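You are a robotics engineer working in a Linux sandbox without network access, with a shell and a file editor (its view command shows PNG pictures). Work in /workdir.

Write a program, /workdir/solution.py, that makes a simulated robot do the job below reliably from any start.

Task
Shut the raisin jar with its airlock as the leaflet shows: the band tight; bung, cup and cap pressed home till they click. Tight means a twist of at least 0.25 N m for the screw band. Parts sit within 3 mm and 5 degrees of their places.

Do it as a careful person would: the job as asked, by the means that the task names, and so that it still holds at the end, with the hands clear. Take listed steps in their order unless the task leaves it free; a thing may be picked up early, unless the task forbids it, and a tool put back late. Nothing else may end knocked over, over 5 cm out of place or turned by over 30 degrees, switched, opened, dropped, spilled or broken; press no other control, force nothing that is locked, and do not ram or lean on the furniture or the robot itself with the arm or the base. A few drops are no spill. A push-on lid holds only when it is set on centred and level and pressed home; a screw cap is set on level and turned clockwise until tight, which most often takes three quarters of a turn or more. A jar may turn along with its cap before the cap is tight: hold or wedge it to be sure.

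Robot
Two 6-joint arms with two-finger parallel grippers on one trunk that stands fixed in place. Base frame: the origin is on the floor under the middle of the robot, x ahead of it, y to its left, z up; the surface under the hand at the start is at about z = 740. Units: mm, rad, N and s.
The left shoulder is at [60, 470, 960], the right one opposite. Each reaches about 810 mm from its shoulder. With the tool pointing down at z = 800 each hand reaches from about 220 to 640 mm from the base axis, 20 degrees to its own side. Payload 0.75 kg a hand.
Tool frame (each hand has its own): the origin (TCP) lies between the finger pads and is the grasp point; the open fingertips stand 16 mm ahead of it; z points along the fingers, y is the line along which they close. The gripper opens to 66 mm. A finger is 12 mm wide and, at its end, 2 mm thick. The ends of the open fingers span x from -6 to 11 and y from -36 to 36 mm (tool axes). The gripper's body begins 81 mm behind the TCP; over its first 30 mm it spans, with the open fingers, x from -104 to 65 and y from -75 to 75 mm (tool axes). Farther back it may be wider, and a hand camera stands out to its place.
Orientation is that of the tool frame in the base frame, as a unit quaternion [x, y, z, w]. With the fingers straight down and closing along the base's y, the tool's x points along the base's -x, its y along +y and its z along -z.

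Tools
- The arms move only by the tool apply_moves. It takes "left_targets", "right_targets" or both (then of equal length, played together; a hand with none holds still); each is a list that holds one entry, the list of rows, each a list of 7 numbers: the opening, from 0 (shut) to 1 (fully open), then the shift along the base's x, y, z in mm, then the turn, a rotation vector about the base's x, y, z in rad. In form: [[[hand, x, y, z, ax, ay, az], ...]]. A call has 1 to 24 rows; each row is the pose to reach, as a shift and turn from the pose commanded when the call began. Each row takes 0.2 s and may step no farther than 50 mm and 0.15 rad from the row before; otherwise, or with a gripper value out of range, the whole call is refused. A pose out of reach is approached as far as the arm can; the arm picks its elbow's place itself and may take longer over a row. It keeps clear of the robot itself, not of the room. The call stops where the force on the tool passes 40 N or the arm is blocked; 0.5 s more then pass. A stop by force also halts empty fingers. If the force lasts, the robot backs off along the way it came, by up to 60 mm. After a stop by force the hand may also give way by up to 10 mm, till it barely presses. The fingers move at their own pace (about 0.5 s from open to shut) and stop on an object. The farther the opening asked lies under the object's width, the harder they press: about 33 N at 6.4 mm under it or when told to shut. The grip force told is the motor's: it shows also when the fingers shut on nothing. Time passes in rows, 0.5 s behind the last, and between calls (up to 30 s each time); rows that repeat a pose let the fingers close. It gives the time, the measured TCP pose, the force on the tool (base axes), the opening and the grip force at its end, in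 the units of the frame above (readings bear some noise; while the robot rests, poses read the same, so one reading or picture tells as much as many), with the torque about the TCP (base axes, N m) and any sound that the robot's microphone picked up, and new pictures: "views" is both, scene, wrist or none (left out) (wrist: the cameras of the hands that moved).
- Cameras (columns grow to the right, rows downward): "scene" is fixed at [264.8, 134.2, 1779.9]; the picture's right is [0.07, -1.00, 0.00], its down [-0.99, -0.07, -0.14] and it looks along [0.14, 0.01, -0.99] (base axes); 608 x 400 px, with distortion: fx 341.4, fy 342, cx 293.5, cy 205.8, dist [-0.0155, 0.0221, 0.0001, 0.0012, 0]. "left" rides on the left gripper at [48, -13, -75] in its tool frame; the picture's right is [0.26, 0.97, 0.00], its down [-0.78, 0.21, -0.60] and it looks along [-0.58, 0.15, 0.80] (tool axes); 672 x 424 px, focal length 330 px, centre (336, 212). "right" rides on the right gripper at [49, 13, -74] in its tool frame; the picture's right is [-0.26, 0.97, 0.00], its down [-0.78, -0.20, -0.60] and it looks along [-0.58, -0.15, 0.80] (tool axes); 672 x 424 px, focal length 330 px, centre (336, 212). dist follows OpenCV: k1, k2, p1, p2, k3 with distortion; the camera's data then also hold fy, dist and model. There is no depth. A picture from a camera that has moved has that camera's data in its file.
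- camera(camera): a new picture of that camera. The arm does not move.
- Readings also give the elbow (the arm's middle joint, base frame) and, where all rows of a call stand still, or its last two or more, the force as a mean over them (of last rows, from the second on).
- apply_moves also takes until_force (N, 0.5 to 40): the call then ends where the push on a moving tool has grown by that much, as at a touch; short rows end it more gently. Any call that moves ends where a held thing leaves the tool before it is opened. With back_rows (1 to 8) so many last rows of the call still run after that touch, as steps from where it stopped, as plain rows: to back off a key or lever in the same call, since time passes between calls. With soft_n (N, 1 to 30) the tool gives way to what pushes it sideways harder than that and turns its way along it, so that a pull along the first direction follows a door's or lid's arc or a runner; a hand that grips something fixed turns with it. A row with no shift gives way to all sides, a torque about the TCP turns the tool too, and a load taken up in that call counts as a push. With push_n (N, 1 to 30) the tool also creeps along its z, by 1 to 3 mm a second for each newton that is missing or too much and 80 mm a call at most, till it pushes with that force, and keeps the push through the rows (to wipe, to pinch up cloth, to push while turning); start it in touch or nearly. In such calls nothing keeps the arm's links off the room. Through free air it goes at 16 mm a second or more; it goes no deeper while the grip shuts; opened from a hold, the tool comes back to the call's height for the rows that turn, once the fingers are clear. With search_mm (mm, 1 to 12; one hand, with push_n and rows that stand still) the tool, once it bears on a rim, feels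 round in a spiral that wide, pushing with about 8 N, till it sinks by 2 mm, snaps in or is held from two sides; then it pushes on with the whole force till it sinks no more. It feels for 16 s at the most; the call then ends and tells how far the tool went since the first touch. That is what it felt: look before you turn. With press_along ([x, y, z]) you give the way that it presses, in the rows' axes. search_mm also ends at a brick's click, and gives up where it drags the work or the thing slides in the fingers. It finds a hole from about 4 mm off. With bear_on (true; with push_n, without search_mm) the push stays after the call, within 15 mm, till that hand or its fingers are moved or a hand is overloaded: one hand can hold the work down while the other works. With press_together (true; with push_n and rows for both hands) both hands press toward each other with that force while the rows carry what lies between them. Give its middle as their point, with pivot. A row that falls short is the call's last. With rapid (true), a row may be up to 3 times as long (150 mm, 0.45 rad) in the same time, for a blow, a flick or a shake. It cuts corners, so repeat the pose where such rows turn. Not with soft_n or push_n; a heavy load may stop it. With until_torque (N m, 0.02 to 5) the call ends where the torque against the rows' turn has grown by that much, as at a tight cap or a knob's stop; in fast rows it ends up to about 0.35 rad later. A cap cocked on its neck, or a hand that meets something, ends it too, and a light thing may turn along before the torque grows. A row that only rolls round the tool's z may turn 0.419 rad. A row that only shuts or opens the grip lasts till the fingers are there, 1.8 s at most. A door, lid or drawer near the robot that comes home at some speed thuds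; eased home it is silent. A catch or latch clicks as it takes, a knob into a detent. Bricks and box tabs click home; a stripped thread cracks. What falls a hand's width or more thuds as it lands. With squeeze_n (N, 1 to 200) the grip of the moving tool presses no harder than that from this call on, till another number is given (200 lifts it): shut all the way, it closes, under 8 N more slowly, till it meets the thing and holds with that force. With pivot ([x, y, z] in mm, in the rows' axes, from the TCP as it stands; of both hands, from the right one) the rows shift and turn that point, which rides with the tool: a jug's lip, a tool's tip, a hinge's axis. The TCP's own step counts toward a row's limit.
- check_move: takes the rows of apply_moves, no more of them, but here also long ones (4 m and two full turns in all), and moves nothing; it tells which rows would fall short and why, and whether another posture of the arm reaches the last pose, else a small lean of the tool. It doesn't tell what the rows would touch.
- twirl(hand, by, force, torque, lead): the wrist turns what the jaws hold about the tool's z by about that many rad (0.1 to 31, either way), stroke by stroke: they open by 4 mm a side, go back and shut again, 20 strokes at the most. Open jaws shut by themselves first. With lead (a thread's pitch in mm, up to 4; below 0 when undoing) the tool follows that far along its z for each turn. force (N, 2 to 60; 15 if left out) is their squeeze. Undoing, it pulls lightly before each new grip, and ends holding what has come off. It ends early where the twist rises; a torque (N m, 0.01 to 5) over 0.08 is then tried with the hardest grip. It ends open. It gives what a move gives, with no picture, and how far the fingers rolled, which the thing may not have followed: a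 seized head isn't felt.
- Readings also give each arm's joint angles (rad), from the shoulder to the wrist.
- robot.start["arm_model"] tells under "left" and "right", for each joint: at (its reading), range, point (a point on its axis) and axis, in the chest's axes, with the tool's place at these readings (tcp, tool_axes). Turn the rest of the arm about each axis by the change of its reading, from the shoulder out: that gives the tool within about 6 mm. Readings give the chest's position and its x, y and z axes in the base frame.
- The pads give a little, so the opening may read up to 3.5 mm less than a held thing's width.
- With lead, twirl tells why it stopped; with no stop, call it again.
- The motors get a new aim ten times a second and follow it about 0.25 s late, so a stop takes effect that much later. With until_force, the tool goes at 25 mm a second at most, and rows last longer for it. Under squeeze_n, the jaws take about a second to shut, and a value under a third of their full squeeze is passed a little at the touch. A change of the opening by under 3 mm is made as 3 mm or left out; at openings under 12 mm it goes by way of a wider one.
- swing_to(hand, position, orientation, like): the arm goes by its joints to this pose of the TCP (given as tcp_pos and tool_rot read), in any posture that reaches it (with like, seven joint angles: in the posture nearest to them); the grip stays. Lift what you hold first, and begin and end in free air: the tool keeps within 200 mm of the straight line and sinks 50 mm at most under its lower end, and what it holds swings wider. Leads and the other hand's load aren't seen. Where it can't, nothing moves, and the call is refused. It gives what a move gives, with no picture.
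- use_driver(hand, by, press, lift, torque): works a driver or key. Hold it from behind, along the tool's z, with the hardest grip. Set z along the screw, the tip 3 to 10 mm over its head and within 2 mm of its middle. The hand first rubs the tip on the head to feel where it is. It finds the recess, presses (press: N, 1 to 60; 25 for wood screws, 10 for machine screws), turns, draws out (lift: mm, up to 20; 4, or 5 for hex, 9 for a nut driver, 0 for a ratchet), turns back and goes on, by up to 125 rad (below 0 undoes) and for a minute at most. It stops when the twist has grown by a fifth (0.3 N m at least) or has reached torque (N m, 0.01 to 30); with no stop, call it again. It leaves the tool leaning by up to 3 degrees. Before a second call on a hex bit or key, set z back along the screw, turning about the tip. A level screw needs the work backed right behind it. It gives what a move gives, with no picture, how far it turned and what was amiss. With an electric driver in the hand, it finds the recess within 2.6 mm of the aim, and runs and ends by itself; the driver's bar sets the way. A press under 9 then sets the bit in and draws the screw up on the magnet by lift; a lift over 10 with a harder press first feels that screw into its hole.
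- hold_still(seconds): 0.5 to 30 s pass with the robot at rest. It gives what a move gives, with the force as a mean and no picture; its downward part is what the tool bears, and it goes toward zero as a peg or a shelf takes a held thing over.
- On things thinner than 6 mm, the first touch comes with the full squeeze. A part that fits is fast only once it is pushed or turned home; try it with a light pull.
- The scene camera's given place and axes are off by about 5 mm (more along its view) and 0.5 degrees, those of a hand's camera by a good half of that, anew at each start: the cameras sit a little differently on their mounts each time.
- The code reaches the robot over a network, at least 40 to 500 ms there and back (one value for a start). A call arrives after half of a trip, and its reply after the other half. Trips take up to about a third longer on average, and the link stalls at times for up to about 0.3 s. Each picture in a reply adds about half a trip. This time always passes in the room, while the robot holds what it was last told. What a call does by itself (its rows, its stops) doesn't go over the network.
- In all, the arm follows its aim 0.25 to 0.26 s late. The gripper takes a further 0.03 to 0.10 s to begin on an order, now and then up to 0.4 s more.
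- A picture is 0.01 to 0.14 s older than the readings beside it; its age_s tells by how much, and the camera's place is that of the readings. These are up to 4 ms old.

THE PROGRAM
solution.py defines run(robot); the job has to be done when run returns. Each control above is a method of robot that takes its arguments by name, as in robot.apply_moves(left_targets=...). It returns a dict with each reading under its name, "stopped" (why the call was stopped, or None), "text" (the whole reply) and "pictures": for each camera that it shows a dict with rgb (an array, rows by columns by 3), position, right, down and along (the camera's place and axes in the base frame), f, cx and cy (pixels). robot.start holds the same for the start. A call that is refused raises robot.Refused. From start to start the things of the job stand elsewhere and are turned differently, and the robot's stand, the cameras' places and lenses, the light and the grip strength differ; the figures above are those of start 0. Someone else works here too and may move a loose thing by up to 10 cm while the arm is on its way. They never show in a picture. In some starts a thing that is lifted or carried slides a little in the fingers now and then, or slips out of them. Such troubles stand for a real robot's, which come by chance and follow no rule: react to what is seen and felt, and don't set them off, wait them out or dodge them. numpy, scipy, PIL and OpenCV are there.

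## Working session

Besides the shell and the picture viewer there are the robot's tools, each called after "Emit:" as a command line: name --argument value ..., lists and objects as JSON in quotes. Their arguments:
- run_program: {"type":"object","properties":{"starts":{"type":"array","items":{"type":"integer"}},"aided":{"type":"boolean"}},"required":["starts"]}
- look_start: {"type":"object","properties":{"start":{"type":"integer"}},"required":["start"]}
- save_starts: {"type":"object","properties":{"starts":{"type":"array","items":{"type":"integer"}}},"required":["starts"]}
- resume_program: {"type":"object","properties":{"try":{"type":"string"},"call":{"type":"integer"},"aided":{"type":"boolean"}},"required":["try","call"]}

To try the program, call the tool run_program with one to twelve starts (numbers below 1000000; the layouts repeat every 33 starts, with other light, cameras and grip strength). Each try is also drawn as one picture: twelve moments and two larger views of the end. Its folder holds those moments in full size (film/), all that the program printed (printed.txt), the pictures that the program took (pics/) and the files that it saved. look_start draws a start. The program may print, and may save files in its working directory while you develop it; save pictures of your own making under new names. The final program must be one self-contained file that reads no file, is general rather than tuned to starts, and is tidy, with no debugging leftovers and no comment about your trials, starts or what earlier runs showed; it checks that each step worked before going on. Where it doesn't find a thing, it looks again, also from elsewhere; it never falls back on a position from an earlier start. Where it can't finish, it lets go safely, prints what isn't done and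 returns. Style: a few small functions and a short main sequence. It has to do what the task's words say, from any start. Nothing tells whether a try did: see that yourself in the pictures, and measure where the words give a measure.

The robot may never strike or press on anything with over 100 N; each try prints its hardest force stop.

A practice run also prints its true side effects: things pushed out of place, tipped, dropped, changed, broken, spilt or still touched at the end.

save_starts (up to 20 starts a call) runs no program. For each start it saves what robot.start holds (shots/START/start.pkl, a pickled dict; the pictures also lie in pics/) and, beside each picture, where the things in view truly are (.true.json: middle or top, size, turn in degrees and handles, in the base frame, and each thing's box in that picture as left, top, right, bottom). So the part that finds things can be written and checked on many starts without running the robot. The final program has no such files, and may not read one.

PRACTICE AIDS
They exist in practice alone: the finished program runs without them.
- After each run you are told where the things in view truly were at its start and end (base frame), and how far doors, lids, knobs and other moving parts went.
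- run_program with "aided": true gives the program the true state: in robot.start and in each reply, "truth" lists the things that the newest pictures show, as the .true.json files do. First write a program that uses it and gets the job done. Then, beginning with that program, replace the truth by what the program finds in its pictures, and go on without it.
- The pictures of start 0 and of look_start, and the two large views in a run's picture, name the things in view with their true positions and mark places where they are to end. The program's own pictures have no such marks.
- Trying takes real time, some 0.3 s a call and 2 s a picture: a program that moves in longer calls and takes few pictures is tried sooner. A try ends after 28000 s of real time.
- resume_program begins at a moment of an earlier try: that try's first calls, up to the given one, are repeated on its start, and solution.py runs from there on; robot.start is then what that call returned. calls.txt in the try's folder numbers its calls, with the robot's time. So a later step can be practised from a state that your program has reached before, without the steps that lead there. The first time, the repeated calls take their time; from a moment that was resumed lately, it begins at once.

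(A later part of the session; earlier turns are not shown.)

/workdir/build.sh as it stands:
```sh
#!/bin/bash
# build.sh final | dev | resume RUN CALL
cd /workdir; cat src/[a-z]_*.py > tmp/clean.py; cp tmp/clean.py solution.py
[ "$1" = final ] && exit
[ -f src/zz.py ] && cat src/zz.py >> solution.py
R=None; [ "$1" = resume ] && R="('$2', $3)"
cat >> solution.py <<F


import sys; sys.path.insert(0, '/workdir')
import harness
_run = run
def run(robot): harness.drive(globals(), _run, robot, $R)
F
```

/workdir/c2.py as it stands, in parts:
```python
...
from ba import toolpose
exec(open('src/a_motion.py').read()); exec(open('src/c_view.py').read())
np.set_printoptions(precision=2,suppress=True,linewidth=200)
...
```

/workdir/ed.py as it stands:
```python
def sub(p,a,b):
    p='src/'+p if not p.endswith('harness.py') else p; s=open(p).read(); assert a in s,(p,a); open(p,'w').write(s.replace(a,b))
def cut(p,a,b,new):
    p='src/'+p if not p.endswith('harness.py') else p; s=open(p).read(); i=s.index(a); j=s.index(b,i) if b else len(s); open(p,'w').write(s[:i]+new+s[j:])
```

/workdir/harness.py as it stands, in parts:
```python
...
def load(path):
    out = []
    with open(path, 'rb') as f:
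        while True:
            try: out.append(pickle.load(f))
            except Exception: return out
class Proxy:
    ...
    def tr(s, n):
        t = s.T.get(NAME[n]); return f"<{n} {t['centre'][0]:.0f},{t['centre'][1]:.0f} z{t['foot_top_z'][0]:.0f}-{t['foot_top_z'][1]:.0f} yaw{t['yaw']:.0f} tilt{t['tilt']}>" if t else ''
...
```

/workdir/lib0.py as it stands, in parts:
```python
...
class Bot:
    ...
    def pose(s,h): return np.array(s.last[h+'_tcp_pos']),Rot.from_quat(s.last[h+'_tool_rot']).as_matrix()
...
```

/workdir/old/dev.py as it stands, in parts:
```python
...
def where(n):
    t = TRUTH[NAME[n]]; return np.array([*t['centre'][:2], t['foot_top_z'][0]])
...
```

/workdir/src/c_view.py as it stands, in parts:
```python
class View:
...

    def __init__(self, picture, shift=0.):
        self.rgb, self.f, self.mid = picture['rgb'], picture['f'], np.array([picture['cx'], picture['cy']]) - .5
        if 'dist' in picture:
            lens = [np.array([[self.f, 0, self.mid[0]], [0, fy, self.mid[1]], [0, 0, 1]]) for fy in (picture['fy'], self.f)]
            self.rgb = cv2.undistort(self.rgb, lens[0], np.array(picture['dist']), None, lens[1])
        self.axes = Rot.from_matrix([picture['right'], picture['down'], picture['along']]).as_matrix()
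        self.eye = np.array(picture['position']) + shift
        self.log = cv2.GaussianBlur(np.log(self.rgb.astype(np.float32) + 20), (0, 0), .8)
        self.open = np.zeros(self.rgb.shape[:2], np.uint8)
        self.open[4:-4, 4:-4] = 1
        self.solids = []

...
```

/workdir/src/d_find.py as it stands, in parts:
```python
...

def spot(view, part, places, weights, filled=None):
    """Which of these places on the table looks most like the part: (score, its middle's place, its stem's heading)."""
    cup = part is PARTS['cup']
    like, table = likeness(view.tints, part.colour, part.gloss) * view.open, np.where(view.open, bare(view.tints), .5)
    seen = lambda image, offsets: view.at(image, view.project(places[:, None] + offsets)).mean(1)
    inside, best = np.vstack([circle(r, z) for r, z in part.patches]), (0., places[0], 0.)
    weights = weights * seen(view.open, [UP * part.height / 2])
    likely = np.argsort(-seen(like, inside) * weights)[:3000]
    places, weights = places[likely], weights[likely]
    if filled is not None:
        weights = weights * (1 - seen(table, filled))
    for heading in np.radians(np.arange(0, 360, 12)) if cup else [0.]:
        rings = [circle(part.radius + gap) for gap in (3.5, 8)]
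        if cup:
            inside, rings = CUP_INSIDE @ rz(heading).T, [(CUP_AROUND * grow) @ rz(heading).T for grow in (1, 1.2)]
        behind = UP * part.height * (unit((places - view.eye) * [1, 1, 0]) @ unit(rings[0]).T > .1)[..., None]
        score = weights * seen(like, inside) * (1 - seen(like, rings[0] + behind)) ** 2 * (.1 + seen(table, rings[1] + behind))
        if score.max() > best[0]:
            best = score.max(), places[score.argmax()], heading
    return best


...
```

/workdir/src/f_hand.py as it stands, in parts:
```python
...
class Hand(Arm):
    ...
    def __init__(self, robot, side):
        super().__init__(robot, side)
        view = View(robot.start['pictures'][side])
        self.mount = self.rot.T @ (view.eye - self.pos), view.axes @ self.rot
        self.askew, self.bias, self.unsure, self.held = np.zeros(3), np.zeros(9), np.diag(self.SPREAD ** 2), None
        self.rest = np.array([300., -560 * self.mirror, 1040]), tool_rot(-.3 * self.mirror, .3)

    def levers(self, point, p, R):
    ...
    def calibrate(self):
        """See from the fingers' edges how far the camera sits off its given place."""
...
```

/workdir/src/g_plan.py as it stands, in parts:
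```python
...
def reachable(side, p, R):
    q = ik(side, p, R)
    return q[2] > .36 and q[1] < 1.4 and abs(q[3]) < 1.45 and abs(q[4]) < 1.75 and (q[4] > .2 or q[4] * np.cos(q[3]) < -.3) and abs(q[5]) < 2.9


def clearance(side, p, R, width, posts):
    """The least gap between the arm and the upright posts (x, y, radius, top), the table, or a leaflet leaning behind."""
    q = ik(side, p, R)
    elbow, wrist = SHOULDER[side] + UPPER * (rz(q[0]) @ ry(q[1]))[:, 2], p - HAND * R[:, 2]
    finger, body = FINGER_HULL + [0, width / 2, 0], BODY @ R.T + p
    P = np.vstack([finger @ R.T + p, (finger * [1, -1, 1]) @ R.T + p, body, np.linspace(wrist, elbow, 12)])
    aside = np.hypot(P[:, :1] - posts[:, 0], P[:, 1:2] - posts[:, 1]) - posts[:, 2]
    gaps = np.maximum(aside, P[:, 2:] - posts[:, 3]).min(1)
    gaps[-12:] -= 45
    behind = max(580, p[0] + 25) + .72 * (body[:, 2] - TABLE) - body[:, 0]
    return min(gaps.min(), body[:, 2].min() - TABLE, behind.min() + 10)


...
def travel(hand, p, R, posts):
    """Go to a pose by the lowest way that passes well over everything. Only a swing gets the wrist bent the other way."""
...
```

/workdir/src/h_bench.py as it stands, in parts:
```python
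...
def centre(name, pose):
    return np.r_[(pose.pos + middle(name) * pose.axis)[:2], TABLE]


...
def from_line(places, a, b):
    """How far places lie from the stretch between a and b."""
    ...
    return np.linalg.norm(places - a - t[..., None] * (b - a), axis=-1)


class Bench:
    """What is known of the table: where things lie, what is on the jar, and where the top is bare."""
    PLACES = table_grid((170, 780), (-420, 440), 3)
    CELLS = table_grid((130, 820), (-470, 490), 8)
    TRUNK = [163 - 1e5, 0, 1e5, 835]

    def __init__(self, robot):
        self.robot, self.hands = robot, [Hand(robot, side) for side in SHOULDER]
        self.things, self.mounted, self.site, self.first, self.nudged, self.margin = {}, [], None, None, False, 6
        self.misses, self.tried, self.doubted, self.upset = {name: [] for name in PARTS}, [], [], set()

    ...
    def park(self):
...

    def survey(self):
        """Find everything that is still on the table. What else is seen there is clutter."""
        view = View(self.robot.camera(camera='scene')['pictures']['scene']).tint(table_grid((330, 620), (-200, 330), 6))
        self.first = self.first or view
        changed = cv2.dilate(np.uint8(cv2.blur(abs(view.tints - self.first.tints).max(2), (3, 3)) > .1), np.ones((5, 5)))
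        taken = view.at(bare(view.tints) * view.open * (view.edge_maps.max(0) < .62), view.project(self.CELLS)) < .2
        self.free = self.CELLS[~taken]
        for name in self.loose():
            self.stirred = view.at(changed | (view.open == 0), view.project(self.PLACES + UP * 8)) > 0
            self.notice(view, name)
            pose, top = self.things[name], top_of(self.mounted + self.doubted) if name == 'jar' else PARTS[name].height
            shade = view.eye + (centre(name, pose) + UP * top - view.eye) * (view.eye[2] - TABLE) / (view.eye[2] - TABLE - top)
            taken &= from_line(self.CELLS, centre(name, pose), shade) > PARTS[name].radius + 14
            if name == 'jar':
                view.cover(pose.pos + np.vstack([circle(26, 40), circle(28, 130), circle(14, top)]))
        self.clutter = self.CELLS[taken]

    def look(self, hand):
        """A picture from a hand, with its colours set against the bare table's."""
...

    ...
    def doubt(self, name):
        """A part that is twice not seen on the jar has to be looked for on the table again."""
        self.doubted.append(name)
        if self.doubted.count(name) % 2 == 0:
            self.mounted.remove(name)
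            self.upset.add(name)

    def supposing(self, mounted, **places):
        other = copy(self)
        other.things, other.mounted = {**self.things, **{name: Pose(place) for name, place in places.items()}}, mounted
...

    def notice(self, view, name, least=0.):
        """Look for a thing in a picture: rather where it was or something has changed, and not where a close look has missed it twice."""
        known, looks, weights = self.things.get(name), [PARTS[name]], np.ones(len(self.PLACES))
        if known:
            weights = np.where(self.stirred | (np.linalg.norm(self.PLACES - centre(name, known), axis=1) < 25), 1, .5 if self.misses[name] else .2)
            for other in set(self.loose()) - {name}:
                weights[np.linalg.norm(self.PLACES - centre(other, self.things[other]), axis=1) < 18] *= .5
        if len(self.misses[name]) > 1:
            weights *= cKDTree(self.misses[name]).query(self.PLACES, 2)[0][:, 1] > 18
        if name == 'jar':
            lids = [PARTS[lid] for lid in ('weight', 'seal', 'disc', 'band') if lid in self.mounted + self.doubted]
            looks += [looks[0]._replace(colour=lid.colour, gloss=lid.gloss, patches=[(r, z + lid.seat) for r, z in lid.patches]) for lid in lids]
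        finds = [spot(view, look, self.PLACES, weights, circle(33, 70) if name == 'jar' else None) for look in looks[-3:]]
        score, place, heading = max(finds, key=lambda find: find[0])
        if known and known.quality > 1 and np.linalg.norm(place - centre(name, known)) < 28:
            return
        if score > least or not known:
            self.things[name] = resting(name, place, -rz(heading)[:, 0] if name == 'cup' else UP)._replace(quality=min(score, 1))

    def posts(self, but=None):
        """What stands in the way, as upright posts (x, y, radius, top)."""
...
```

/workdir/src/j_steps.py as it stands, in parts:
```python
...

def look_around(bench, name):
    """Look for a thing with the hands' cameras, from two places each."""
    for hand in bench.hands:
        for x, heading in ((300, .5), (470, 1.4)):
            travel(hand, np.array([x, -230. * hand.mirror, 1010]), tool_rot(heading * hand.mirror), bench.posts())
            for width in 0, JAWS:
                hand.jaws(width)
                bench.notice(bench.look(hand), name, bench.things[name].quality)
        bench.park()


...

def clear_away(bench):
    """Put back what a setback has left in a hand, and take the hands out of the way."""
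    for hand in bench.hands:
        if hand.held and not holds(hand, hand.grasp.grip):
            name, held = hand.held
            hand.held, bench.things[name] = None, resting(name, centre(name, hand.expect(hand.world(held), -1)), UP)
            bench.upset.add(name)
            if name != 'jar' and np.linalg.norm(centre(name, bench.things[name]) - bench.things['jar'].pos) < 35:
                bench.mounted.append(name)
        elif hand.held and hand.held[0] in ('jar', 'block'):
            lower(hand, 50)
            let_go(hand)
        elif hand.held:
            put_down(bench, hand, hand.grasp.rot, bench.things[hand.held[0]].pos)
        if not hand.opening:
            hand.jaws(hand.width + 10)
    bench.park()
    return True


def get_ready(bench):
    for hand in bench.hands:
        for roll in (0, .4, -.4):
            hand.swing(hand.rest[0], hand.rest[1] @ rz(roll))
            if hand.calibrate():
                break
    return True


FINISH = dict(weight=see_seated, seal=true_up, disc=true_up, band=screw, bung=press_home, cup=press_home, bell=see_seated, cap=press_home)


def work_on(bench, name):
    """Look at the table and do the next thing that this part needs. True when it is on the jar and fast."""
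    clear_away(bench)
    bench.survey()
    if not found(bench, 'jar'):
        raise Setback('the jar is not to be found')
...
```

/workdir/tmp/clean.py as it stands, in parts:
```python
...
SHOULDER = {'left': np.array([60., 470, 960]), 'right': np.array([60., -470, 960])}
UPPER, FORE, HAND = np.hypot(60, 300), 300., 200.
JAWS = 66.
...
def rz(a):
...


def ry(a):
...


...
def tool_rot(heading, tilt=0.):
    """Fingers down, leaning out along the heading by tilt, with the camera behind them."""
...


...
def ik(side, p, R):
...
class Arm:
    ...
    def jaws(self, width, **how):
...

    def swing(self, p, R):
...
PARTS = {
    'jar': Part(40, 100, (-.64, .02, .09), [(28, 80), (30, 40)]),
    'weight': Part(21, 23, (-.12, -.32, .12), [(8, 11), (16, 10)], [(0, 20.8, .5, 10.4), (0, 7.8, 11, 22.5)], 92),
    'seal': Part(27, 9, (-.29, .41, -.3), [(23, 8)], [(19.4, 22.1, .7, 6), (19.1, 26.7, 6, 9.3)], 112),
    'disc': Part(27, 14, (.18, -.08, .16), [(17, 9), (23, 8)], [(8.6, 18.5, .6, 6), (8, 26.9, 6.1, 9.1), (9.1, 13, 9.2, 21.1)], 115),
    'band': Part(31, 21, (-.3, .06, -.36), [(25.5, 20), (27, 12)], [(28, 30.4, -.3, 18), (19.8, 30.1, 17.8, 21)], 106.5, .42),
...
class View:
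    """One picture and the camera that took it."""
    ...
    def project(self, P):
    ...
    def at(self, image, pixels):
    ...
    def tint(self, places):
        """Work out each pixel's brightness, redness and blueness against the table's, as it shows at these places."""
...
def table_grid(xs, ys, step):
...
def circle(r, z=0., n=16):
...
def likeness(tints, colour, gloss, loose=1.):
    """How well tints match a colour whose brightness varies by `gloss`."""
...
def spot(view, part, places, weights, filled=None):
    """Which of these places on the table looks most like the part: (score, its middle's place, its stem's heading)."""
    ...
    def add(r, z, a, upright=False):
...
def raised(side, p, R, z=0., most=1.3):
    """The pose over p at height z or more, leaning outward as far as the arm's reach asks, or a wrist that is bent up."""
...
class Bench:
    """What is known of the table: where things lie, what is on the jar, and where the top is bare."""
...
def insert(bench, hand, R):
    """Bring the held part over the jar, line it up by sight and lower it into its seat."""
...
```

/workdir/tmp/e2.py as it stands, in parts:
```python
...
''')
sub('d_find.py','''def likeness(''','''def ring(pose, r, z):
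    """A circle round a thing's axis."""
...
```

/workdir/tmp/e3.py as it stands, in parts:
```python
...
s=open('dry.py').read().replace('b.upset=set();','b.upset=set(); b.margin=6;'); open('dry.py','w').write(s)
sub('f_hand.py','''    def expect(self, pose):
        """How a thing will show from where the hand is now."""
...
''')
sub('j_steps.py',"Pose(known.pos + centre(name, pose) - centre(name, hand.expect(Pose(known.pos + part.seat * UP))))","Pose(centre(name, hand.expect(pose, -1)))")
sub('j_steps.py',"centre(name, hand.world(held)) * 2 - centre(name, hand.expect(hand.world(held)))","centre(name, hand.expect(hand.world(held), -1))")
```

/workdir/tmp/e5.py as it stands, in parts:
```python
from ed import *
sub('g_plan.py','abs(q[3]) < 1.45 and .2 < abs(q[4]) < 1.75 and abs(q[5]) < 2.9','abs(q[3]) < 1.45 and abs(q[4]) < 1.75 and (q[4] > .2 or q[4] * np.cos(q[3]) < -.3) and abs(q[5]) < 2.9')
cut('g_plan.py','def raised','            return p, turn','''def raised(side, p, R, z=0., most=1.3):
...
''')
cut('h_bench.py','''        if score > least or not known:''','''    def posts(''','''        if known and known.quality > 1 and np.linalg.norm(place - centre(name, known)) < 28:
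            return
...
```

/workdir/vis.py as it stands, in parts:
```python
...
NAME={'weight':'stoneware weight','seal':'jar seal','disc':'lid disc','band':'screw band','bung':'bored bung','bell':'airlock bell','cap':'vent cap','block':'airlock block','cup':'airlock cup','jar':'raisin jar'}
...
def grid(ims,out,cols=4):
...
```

View /workdir/tmp/s.png

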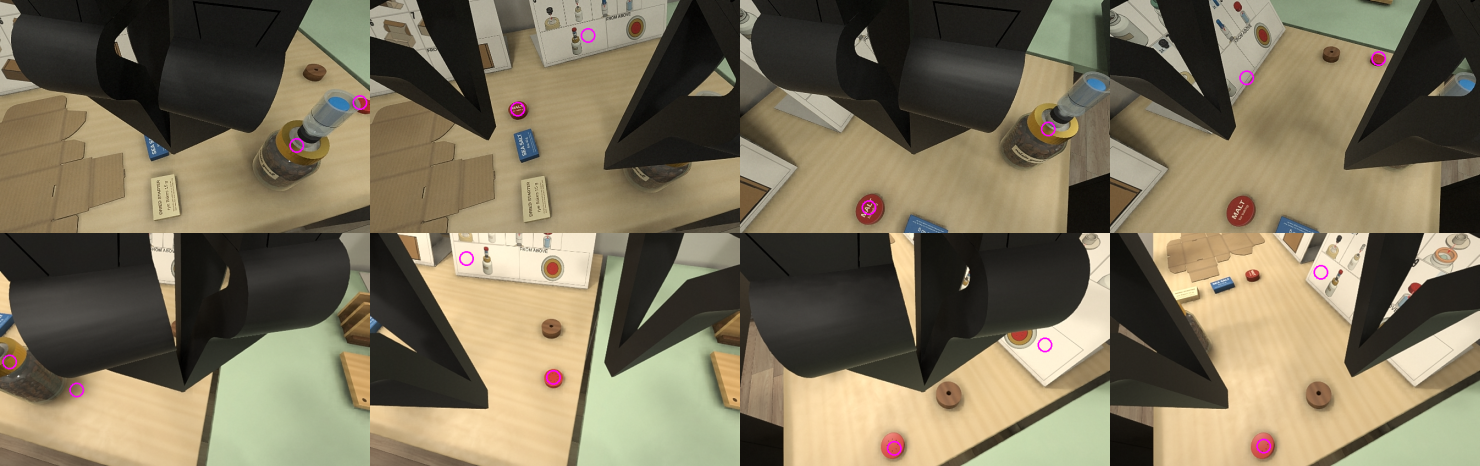

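```bash
cd /workdir && ls runs | sed 's/_start.*//' | uniq -c | tail -14 | tr '\n' ' '; cat > tmp/mkset.py <<'E'
"""collect scene pictures (one per stage) and look-around pictures with truth"""
import sys,glob,pickle; sys.path.insert(0,'.')
import harness,numpy as np
from vis import NAME
ON=('weight','seal','disc','band','bung','cup','bell','cap'); out=[]; done=set()
for f in sorted(glob.glob('runs/*/tape.pkl'))[::-1]:
    run=f.split('/')[1]; s=run.split('start')[1]
    if int(run[:3])<24 or run[:3] in ('033','034') or s in done: continue
    T=harness.load(f); tr={}; last=None; n0=len(out)
    if 'scene' not in T[0][2]['pictures'] or not T[0][2].get('truth'): continue
    for i,(n,k,r) in enumerate(T):
        for t in r.get('truth') or []: tr[t['name']]=t
        if k.get('camera')=='scene':
            on=[n for n in ON if NAME[n] in tr and tr[NAME[n]]['centre'][2]>825]
            if on==last: continue
            last=on; out.append(dict(run=run,call=i,on=on,pic=r['pictures']['scene'],truth={n:tr[NAME[n]] for n in NAME if NAME[n] in tr}))
    if len(out)-n0>6: done.add(s)
pickle.dump(out,open('tmp/scenes.pkl','wb')); print(len(out),len(done))
E
time python3 tmp/mkset.py
```

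```text
      1 022       4 023       6 024      12 025      12 026       1 027       1 028       1 029      12 030       6 031       6 032       4 033       5 034       8 035 333 32
real	0m5.985s
user	0m3.821s
sys	0m2.076s
```

```bash
cd /workdir && cat > tmp/jv.py <<'E'
import sys; sys.path.insert(0,'.')
from lib import *
S=pickle.load(open('tmp/scenes.pkl','rb'))
def view_of(d): return View(dict(d['pic'],rgb=cv2.imdecode(d['pic']['rgb'],1))).tint(table_grid((330, 620), (-200, 330), 6))
if __name__=='__main__':
    ims=[]
    runs=sorted({d['run'] for d in S})
    for run in runs[::2]:
        for st in (0,1,2,3,4,7):
            d=next((d for d in S if d['run']==run and len(d['on'])==st),None)
            if d is None: ims.append(np.zeros((100,90,3),np.uint8)); continue
            v=view_of(d); u=v.project(np.r_[d['truth']['jar']['centre'][:2],830]).astype(int); s=int(v.f/np.linalg.norm(v.eye-d['truth']['jar']['centre'])*85)
            im=cv2.copyMakeBorder(v.rgb,s,s,s,s,0)[u[1]:u[1]+2*s,u[0]:u[0]+2*s]; ims.append(cv2.resize(im,(90,100),interpolation=cv2.INTER_CUBIC))
    grid(ims,'tmp/s.png',18)
E
python3 tmp/jv.py
```

```text
(no output)
```

View /workdir/tmp/s.png

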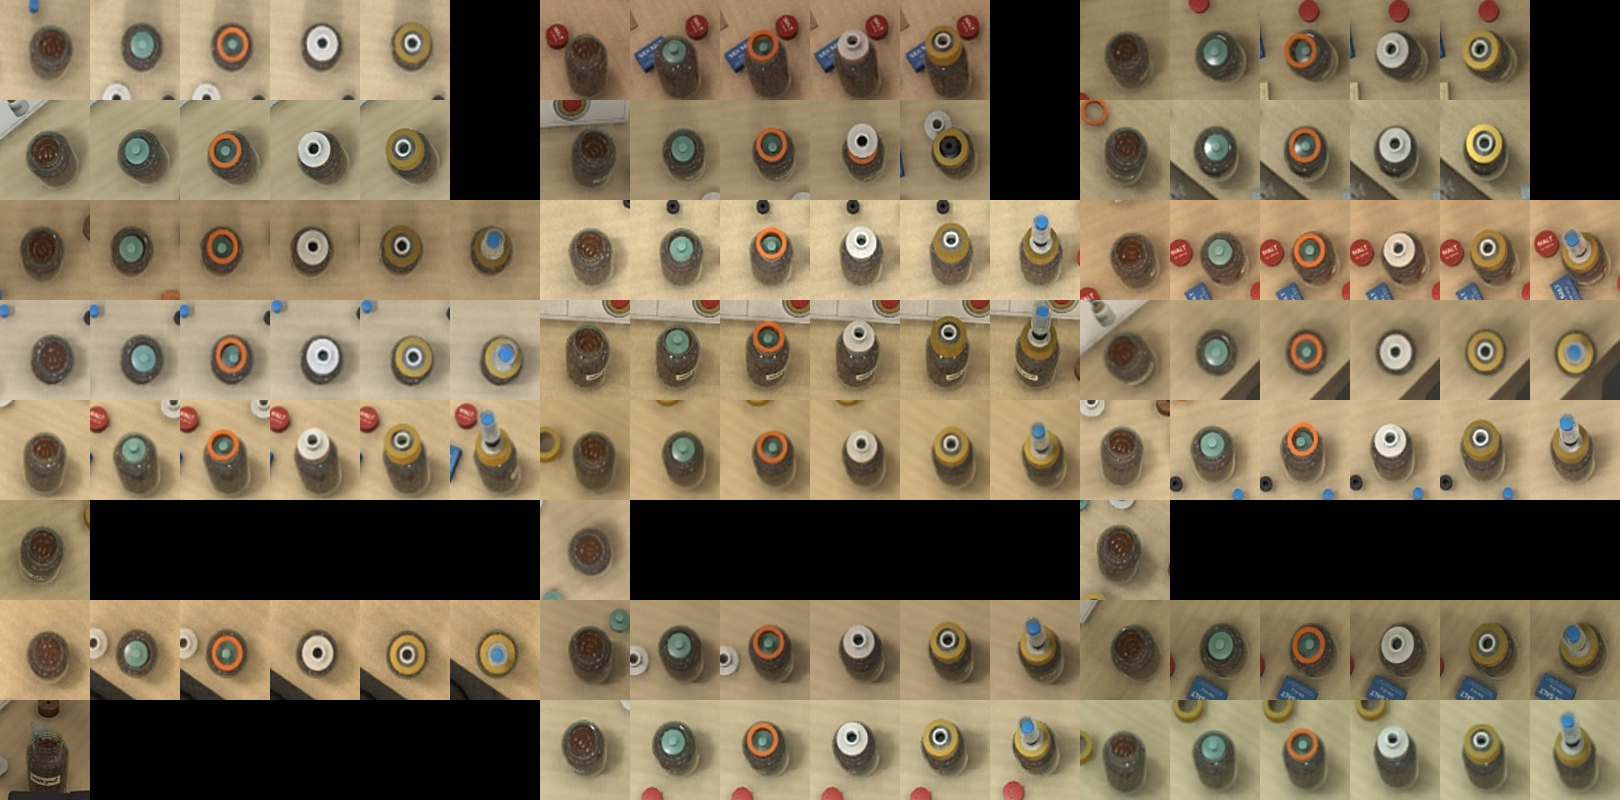

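```bash
cd /workdir && cat > tmp/jv2.py <<'E'
import sys; sys.path.insert(0,'.'); sys.path.insert(0,'tmp')
from jv import *
PL=Bench.PLACES
def looks_of(on):
    j=PARTS['jar']; lids=[PARTS[l] for l in ('weight','seal','disc','band') if l in on]
    return [j]+[j._replace(colour=l.colour,gloss=l.gloss,patches=[(r,z+l.seat) for r,z in l.patches]) for l in lids]
def A(v,on,w): return max((spot(v,l,PL,w,circle(33,70)) for l in looks_of(on)[-3:]),key=lambda f:f[0])
def body(v):
    like=likeness(v.tints,PARTS['jar'].colour,.3,1.6)
    return v.at(like,v.project(PL[:,None]+circle(35,70))).mean(1)
def B(v,on,w):
    w=w*np.minimum(1,2.5*v.body); L=looks_of(on)
    return max((spot(v,l,PL,w,circle(33,70)) for l in L[-3:]),key=lambda f:f[0])
def C(v,on,w):
    w=w*np.minimum(1,2.5*v.body); L=looks_of(on)
    return max((spot(v,l,PL,w) for l in L[-2:]),key=lambda f:f[0])
R={}
for d in S[int(sys.argv[1])::2]:
    if len(d['on']) in (5,8): continue
    v=view_of(d); v.body=body(v); t=np.array(d['truth']['jar']['centre']); near=np.linalg.norm(PL[:,:2]-t[:2],axis=1)<45
    for f in (A,B,C):
        a,b=f(v,d['on'],near*1.),f(v,d['on'],1.-near)
        R.setdefault((len(d['on']),f.__name__),[]).append((a[0],b[0],np.linalg.norm(a[1][:2]-t[:2]),d['run']))
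pickle.dump(R,open(f'tmp/jv{sys.argv[1]}.pkl','wb'))
E
cat > tmp/jvr.py <<'E'
import pickle,numpy as np
R={}
for i in (0,1):
    for k,v in pickle.load(open(f'tmp/jv{i}.pkl','rb')).items(): R.setdefault(k,[]).extend(v)
for k in sorted(R):
    a=np.array([r[:3] for r in R[k]]); i=np.argmin(a[:,0]/a[:,1])
    print(k,len(a),'true',np.percentile(a[:,0],[0,10,50]).round(2),'false',np.percentile(a[:,1],[50,90,100]).round(2),'worst',(a[i,0]/a[i,1]).round(1),R[k][i][3],'err',np.percentile(a[:,2],[50,100]).round())
E
time (python3 tmp/jv2.py 0 & python3 tmp/jv2.py 1; wait); python3 tmp/jvr.py
```

```text
(0, 'A') 47 true [0.15 0.38 0.48] false [0.12 0.14 0.17] worst 1.3 035_start72 err [ 9. 26.]
(0, 'B') 47 true [0.13 0.38 0.48] false [0.11 0.14 0.17] worst 1.2 035_start72 err [ 9. 21.]
(0, 'C') 47 true [0.16 0.43 0.52] false [0.18 0.25 0.3 ] worst 1.2 035_start72 err [11. 21.]
(1, 'A') 40 true [0.49 0.64 0.82] false [0.12 0.14 0.21] worst 3.8 035_start61 err [ 9. 18.]
(1, 'B') 40 true [0.49 0.64 0.82] false [0.11 0.14 0.15] worst 3.8 035_start61 err [ 9. 18.]
(1, 'C') 40 true [0.51 0.66 0.88] false [0.16 0.21 0.25] worst 3.2 035_start61 err [ 9. 18.]
(2, 'A') 40 true [0.43 0.52 0.71] false [0.12 0.15 0.22] worst 3.7 035_start67 err [ 9. 18.]
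(2, 'B') 40 true [0.43 0.52 0.71] false [0.11 0.14 0.15] worst 3.7 035_start67 err [ 9. 18.]
(2, 'C') 40 true [0.45 0.55 0.76] false [0.06 0.09 0.11] worst 5.3 024_start130 err [ 9. 18.]
(3, 'A') 40 true [0.6  0.74 0.85] false [0.37 0.42 0.52] worst 1.4 024_start130 err [ 9. 18.]
(3, 'B') 40 true [0.6  0.74 0.85] false [0.18 0.24 0.31] worst 2.1 026_start54 err [ 9. 18.]
(3, 'C') 40 true [0.62 0.75 0.89] false [0.21 0.28 0.36] worst 2.0 026_start54 err [ 9. 18.]
(4, 'A') 39 true [0.35 0.53 0.77] false [0.38 0.41 0.53] worst 1.0 035_start61 err [ 8. 19.]
(4, 'B') 39 true [0.33 0.45 0.75] false [0.19 0.24 0.31] worst 1.6 035_start61 err [ 8. 19.]
(4, 'C') 39 true [0.36 0.47 0.79] false [0.22 0.27 0.37] worst 1.6 026_start54 err [ 9. 19.]
(6, 'A') 31 true [0.33 0.37 0.5 ] false [0.38 0.41 0.52] worst 0.9 035_start67 err [ 9. 19.]
(6, 'B') 31 true [0.26 0.36 0.47] false [0.19 0.26 0.32] worst 1.3 026_start54 err [ 9. 19.]
(6, 'C') 31 true [0.27 0.39 0.5 ] false [0.21 0.28 0.38] worst 1.2 026_start54 err [ 9. 19.]
(7, 'A') 31 true [0.22 0.37 0.48] false [0.38 0.42 0.52] worst 0.5 035_start61 err [ 9. 18.]
(7, 'B') 31 true [0.22 0.36 0.44] false [0.2  0.25 0.32] worst 1.1 035_start61 err [ 9. 18.]
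(7, 'C') 31 true [0.23 0.38 0.48] false [0.21 0.29 0.38] worst 1.1 035_start61 err [ 9. 18.]
real	4m31.674s
user	8m3.100s
sys	0m39.362s
```

```bash
cd /workdir && cat > tmp/e.py <<'E'
from ed import *
sub('c_view.py','def __init__(self, picture, shift=0.):','def __init__(self, picture):')
sub('c_view.py',"np.array(picture['position']) + shift","np.array(picture['position'])")
sub('d_find.py',"def spot(view, part, places, weights, filled=None):","def spot(view, part, places, weights, on_jar=False):")
sub('d_find.py',"""    if filled is not None:
        weights = weights * (1 - seen(table, filled))
""","""    if on_jar:
        dark = likeness(view.tints, PARTS['jar'].colour, .3, 1.6)
        weights = weights * (1 - seen(table, circle(33, 70))) * np.minimum(1, 2.5 * seen(dark, circle(35, 70)))
""")
sub('h_bench.py',"""            lids = [PARTS[lid] for lid in ('weight', 'seal', 'disc', 'band') if lid in self.mounted + self.doubted]
""","""            lids = [PARTS[lid] for names in (self.mounted, self.doubted) for lid in [n for n in names if PARTS[n].seat < 120][-1:]]
""")
sub('h_bench.py',"""        finds = [spot(view, look, self.PLACES, weights, circle(33, 70) if name == 'jar' else None) for look in looks[-3:]]
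        score, place, heading = max(finds, key=lambda find: find[0])
""","""        score, place, heading = max((spot(view, look, self.PLACES, weights, name == 'jar') for look in looks), key=lambda find: find[0])
""")
sub('h_bench.py',"""            weights = np.where(self.stirred | (np.linalg.norm(self.PLACES - centre(name, known), axis=1) < 25), 1, .5 if self.misses[name] else .2)
""","""            elsewhere = .5 if self.misses[name] or known.quality < .25 else .2
            weights = np.where(self.stirred | (np.linalg.norm(self.PLACES - centre(name, known), axis=1) < 25), 1, elsewhere)
""")
sub('h_bench.py',"""            self.notice(view, name)
""","""            self.notice(view, name, .2 * (name in self.things and self.things[name].quality > .25 and not self.misses[name]))
""")
sub('h_bench.py',"""def notice(self, view, name, least=0.):""","""def notice(self, view, name, least):""")
sub('h_bench.py',"""            self.upset.add(name)

    def supposing""","""            self.upset.add(name)
            self.things[name] = self.things[name]._replace(quality=0)

    def supposing""")
sub('h_bench.py',"""class Bench:
""","""def hiding(side, p, R, eye):
    \"\"\"How much of the table the arm hides from the eye in this pose.\"\"\"
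    joints = [SHOULDER[side], elbow_of(side, p, R), p - HAND * R[:, 2], p]
    arm = np.linspace(joints[:-1], joints[1:], 6).reshape(-1, 1, 3)
    return (from_line(arm, eye, table_grid((240, 680), (-340, 360), 40)).min(0) < 80).mean()


class Bench:
""")
sub('g_plan.py',"""def clearance(""","""def elbow_of(side, p, R):
    q = ik(side, p, R)
    return SHOULDER[side] + UPPER * (rz(q[0]) @ ry(q[1]))[:, 2]


def clearance(""")
sub('g_plan.py',"""    q = ik(side, p, R)
    elbow, wrist = SHOULDER[side] + UPPER * (rz(q[0]) @ ry(q[1]))[:, 2], p - HAND * R[:, 2]
""","")
sub('g_plan.py',"np.linspace(wrist, elbow, 12)","np.linspace(p - HAND * R[:, 2], elbow_of(side, p, R), 12)")
sub('f_hand.py',"""        self.rest = np.array([300., -560 * self.mirror, 1040]), tool_rot(-.3 * self.mirror, .3)
""","""        self.rest = self.aside(.35, 256)

    def aside(self, angle, reach):
        \"\"\"A pose high over the table, with the arm turned outward by this angle.\"\"\"
        return SHOULDER[self.side] + rz(-angle * self.mirror) @ [reach, 0, 80], tool_rot(-angle * self.mirror, .3)
""")
cut('j_steps.py','def look_around','def clear_away','''def look_around(bench, names):
    """Look for things with the hands' cameras, from two places each."""
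    for hand in bench.hands:
        for x, heading in ((300, .5), (470, 1.4)):
            travel(hand, np.array([x, -230. * hand.mirror, 1010]), tool_rot(heading * hand.mirror), bench.posts())
            for width in 0, JAWS:
                hand.jaws(width)
                view = bench.look(hand)
                for name in names:
                    bench.notice(view, name, bench.things[name].quality)
        bench.park()


def found(bench, *names):
    if lost := [name for name in names if bench.things[name].quality < .25 or len(bench.misses[name]) > 1]:
        look_around(bench, lost)
    return all(bench.things[name].quality > .17 / (1 + bench.doubted.count(name)) for name in names)


''')
cut('j_steps.py','def get_ready','FINISH = ','''def get_ready(bench):
    """Check the hands' cameras, take the arms out of the scene camera's way, and find the things."""
    eye = np.array(bench.robot.start['pictures']['scene']['position'])
    for hand in bench.hands:
        for roll in (0, .4, -.4):
            hand.swing(hand.rest[0], hand.rest[1] @ rz(roll))
            if hand.calibrate():
                break
        rests = [hand.aside(angle, reach) for angle in (.35, .75, 1.15, 1.55) for reach in (256, 440)]
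        hand.rest = rests[np.argmin([hiding(hand.side, *rest, eye) + .004 * i for i, rest in enumerate(rests)])]
    bench.park()
    bench.survey()
    found(bench, *PARTS)
    return True


''')
E
python3 - <<'E'
exec(open('/workdir/tmp/e.py').read())
E
./build.sh dev; cat > tmp/rest.py <<'E'
import sys,glob; sys.path.insert(0,'.')
from lib import *
from collections import Counter
C=Counter()
for s in sorted(int(d.split('/')[1]) for d in glob.glob('shots/*/start.pkl')):
    st=pickle.load(open(f'shots/{s}/start.pkl','rb')); b=Bench(type('R',(),{'start':st})()); eye=np.array(st['pictures']['scene']['position']); out=[]
    for h in b.hands:
        c=[hiding(h.side,*h.aside(a,r),eye) for a in (.35,.75,1.15,1.55) for r in (256,440)]; i=np.argmin(c+.004*np.arange(8)); C[i]+=1
        if eye[2]<1650 and c[0]>0: print(s,h.side,eye,np.round(c,2).tolist(),i)
print(C)
for a in (.35,1.55):
  for r in (256,440): print(h.aside(a,r)[0],ik(h.side,*h.aside(a,r)).round(2).tolist())
E
python3 tmp/rest.py; sed -n 90,140p harness.py
```

```text
31 left [ 292.1  757.8 1329.4] [0.63, 0.86, 0.14, 1.0, 0.0, 0.0, 0.0, 0.0] 4
72 left [ 154.4  707.6 1473.6] [0.82, 0.94, 0.36, 0.49, 0.04, 0.06, 0.0, 0.0] 6
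202 left [  94.6  781.4 1353.1] [0.85, 0.59, 1.0, 0.92, 1.0, 1.0, 0.35, 0.49] 6
221 right [ 167.3 -611.1 1614.2] [0.12, 0.16, 0.01, 0.01, 0.0, 0.0, 0.0, 0.0] 2
239 left [ 265.9  714.2 1327.8] [0.83, 0.95, 0.36, 1.0, 0.0, 0.0, 0.0, 0.0] 4
266 left [ 318.6  728.  1414.6] [0.29, 1.0, 0.01, 0.12, 0.0, 0.0, 0.0, 0.0] 2
273 left [-154.2  647.6 1548.9] [0.72, 0.36, 0.86, 0.31, 0.96, 0.28, 0.97, 0.29] 5
Counter({np.int64(0): 265, np.int64(4): 2, np.int64(6): 2, np.int64(2): 2, np.int64(5): 1})
[ 300.5 -557.8 1040. ] [-0.35, -0.34, 1.97, -0.0, 1.21, 0.0]
[ 473.3 -620.9 1040. ] [-0.35, 0.27, 1.38, -0.0, 1.19, 0.0]
[  65.3 -725.9 1040. ] [-1.55, -0.34, 1.97, 0.0, 1.21, 0.0]
[  69.1 -909.9 1040. ] [-1.55, 0.27, 1.38, 0.0, 1.19, 0.0]
        b.mounted = on; b.things['jar'] = G['Pose'](np.r_[jar[:2], 740])
        for n in on[:len(on) - int(os.path.exists('/workdir/tmp/back') and open('/workdir/tmp/back').read())]: del G['FINISH'][n]
        say('PRELOAD', on)
    if P.resumed or 'left_joint angles' in P.start and P.start['time_s'] > 20: wrap(G['Bench'], '__init__', preload)
    wrap(G['Hand'], 'learn', lambda r, h, seen, known, along, *a: say(f'  LEARN {sys._getframe(2).f_code.co_name} post', (lambda e: np.r_[seen.pos + along * seen.axis - e.pos - along * e.axis, np.degrees(seen.axis - e.axis)[:2]])(h.expect(known)), 'bias', np.degrees(h.bias[:6]), h.bias[6:]))
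    def shown(r, v, n, pose):
        ri, ro, _, top = G['PARTS'][n].tubes[-1]; px = v.project(pose.pos + G['circle']((ri + ro) / 2, top) @ G['between'](G['UP'], pose.axis).T); o = v.at(v.open, px) > 0
        say(f'  shows {n} {r}', np.median(v.at(v.tints, px)[o], 0).round(2).tolist(), f"like{G['likeness'](v.at(v.tints, px), G['PARTS'][n].colour, .6, 1.7)[o].mean():.2f}")
    wrap(G, 'shows', shown)
    def looked(r, b, n, *a): say(f'  DOWN {n} tilt {np.degrees(np.linalg.norm(np.cross(r[0].axis, b.screwer.up))):.1f} q{r[0].quality:.2f} z{r[0].pos[2] - b.screwer.expect(b.things["jar"]).pos[2]:.1f}', P.tr(n), P.tr('jar'))
    if 'look_down' in G: wrap(G, 'look_down', looked)
    wrap(G['Hand'], 'look', lambda r, h, *a, **k: sys._getframe(2).f_code.co_name == 'true_up' and say('  SHUT', P.tr(sys._getframe(2).f_locals['name']), P.tr('jar')))
    G['FINISH'].update({n: G[f.__name__] for n, f in G['FINISH'].items()})
    init = G['Setback'].__init__
    G['Setback'].__init__ = lambda s, why: (say('SETBACK', why), Exception.__init__(s, why))[1]
def drive(G, main, robot, resume=None):
    P = Proxy(robot, load(f'/workdir/runs/{resume[0]}/tape.pkl'), resume[1]) if resume else Proxy(robot)
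    watch(G, P)
    try: main(P)
    except Done: pass
    except Exception: P.say(traceback.format_exc()); print(traceback.format_exc()[-600:])
    P.say('END', *[P.tr(n) for n in NAME]); return P
```

```bash
cd /workdir && cat > tmp/rest2.py <<'E'
import sys,glob; sys.path.insert(0,'.')
from lib import *
for s in (202,273,72):
    st=pickle.load(open(f'shots/{s}/start.pkl','rb')); b=Bench(type('R',(),{'start':st})()); eye=np.array(st['pictures']['scene']['position']); h=b.hands[0]; print(s,eye)
    for r in (256,440,560,640):
        print(r,[round(hiding(h.side,*raised(h.side,*h.aside(a,r)),eye),2) for a in (-1.3,-.9,-.4,0,.35,.75,1.15,1.55,1.9,2.3,2.7)],ik(h.side,*raised(h.side,*h.aside(1,r))).round(2).tolist())
E
python3 tmp/rest2.py | sed 's/np.float64//g'
```

```text
202 [  94.6  781.4 1353.1]
256 [(0.06), (0.3), (0.56), (0.74), (0.85), (1.0), (1.0), (0.35), (0.05), (0.14), (0.25)] [1.0, -0.34, 1.97, 0.0, 1.21, -0.0]
440 [(0.03), (0.2), (0.23), (0.39), (0.59), (0.92), (1.0), (0.49), (0.0), (0.0), (0.0)] [1.0, 0.27, 1.38, 0.0, 1.19, -0.0]
560 [(0.05), (0.23), (0.56), (0.76), (0.89), (0.9), (0.84), (0.06), (0.0), (0.0), (0.0)] [1.0, 0.73, 0.7, 0.0, 1.41, 0.0]
640 [(0.06), (0.28), (0.65), (0.76), (0.7), (0.49), (0.18), (0.0), (0.0), (0.0), (0.0)] [1.0, 0.91, 0.44, 0.0, 1.23, -0.0]
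273 [-154.2  647.6 1548.9]
256 [(0.96), (0.73), (0.61), (0.66), (0.72), (0.86), (0.96), (0.97), (0.87), (0.71), (0.61)] [1.0, -0.34, 1.97, 0.0, 1.21, -0.0]
440 [(0.83), (0.69), (0.54), (0.43), (0.36), (0.31), (0.28), (0.29), (0.3), (0.32), (0.33)] [1.0, 0.27, 1.38, 0.0, 1.19, -0.0]
560 [(0.65), (0.6), (0.39), (0.26), (0.14), (0.04), (0.01), (0.01), (0.01), (0.01), (0.01)] [1.0, 0.73, 0.7, 0.0, 1.41, 0.0]
640 [(0.59), (0.58), (0.36), (0.21), (0.11), (0.02), (0.01), (0.01), (0.01), (0.01), (0.01)] [1.0, 0.91, 0.44, 0.0, 1.23, -0.0]
72 [ 154.4  707.6 1473.6]
256 [(0.04), (0.3), (0.73), (0.95), (0.82), (0.36), (0.04), (0.0), (0.0), (0.1), (0.25)] [1.0, -0.34, 1.97, 0.0, 1.21, -0.0]
440 [(0.04), (0.28), (0.62), (0.86), (0.94), (0.49), (0.06), (0.0), (0.0), (0.0), (0.0)] [1.0, 0.27, 1.38, 0.0, 1.19, -0.0]
560 [(0.01), (0.32), (0.7), (0.72), (0.46), (0.13), (0.0), (0.0), (0.0), (0.0), (0.0)] [1.0, 0.73, 0.7, 0.0, 1.41, 0.0]
640 [(0.02), (0.33), (0.69), (0.54), (0.28), (0.02), (0.0), (0.0), (0.0), (0.0), (0.0)] [1.0, 0.91, 0.44, 0.0, 1.23, -0.0]
```

```bash
cd /workdir && python3 - <<'E'
from ed import *
sub('j_steps.py',"rests = [hand.aside(angle, reach) for angle in (.35, .75, 1.15, 1.55) for reach in (256, 440)]","rests = [hand.aside(*way) for way in ((.35, 256), (.75, 256), (1.15, 256), (1.55, 256), (1.2, 560), (1.55, 560), (1.9, 440))]")
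E
./build.sh dev
```

```text
(no output)
```

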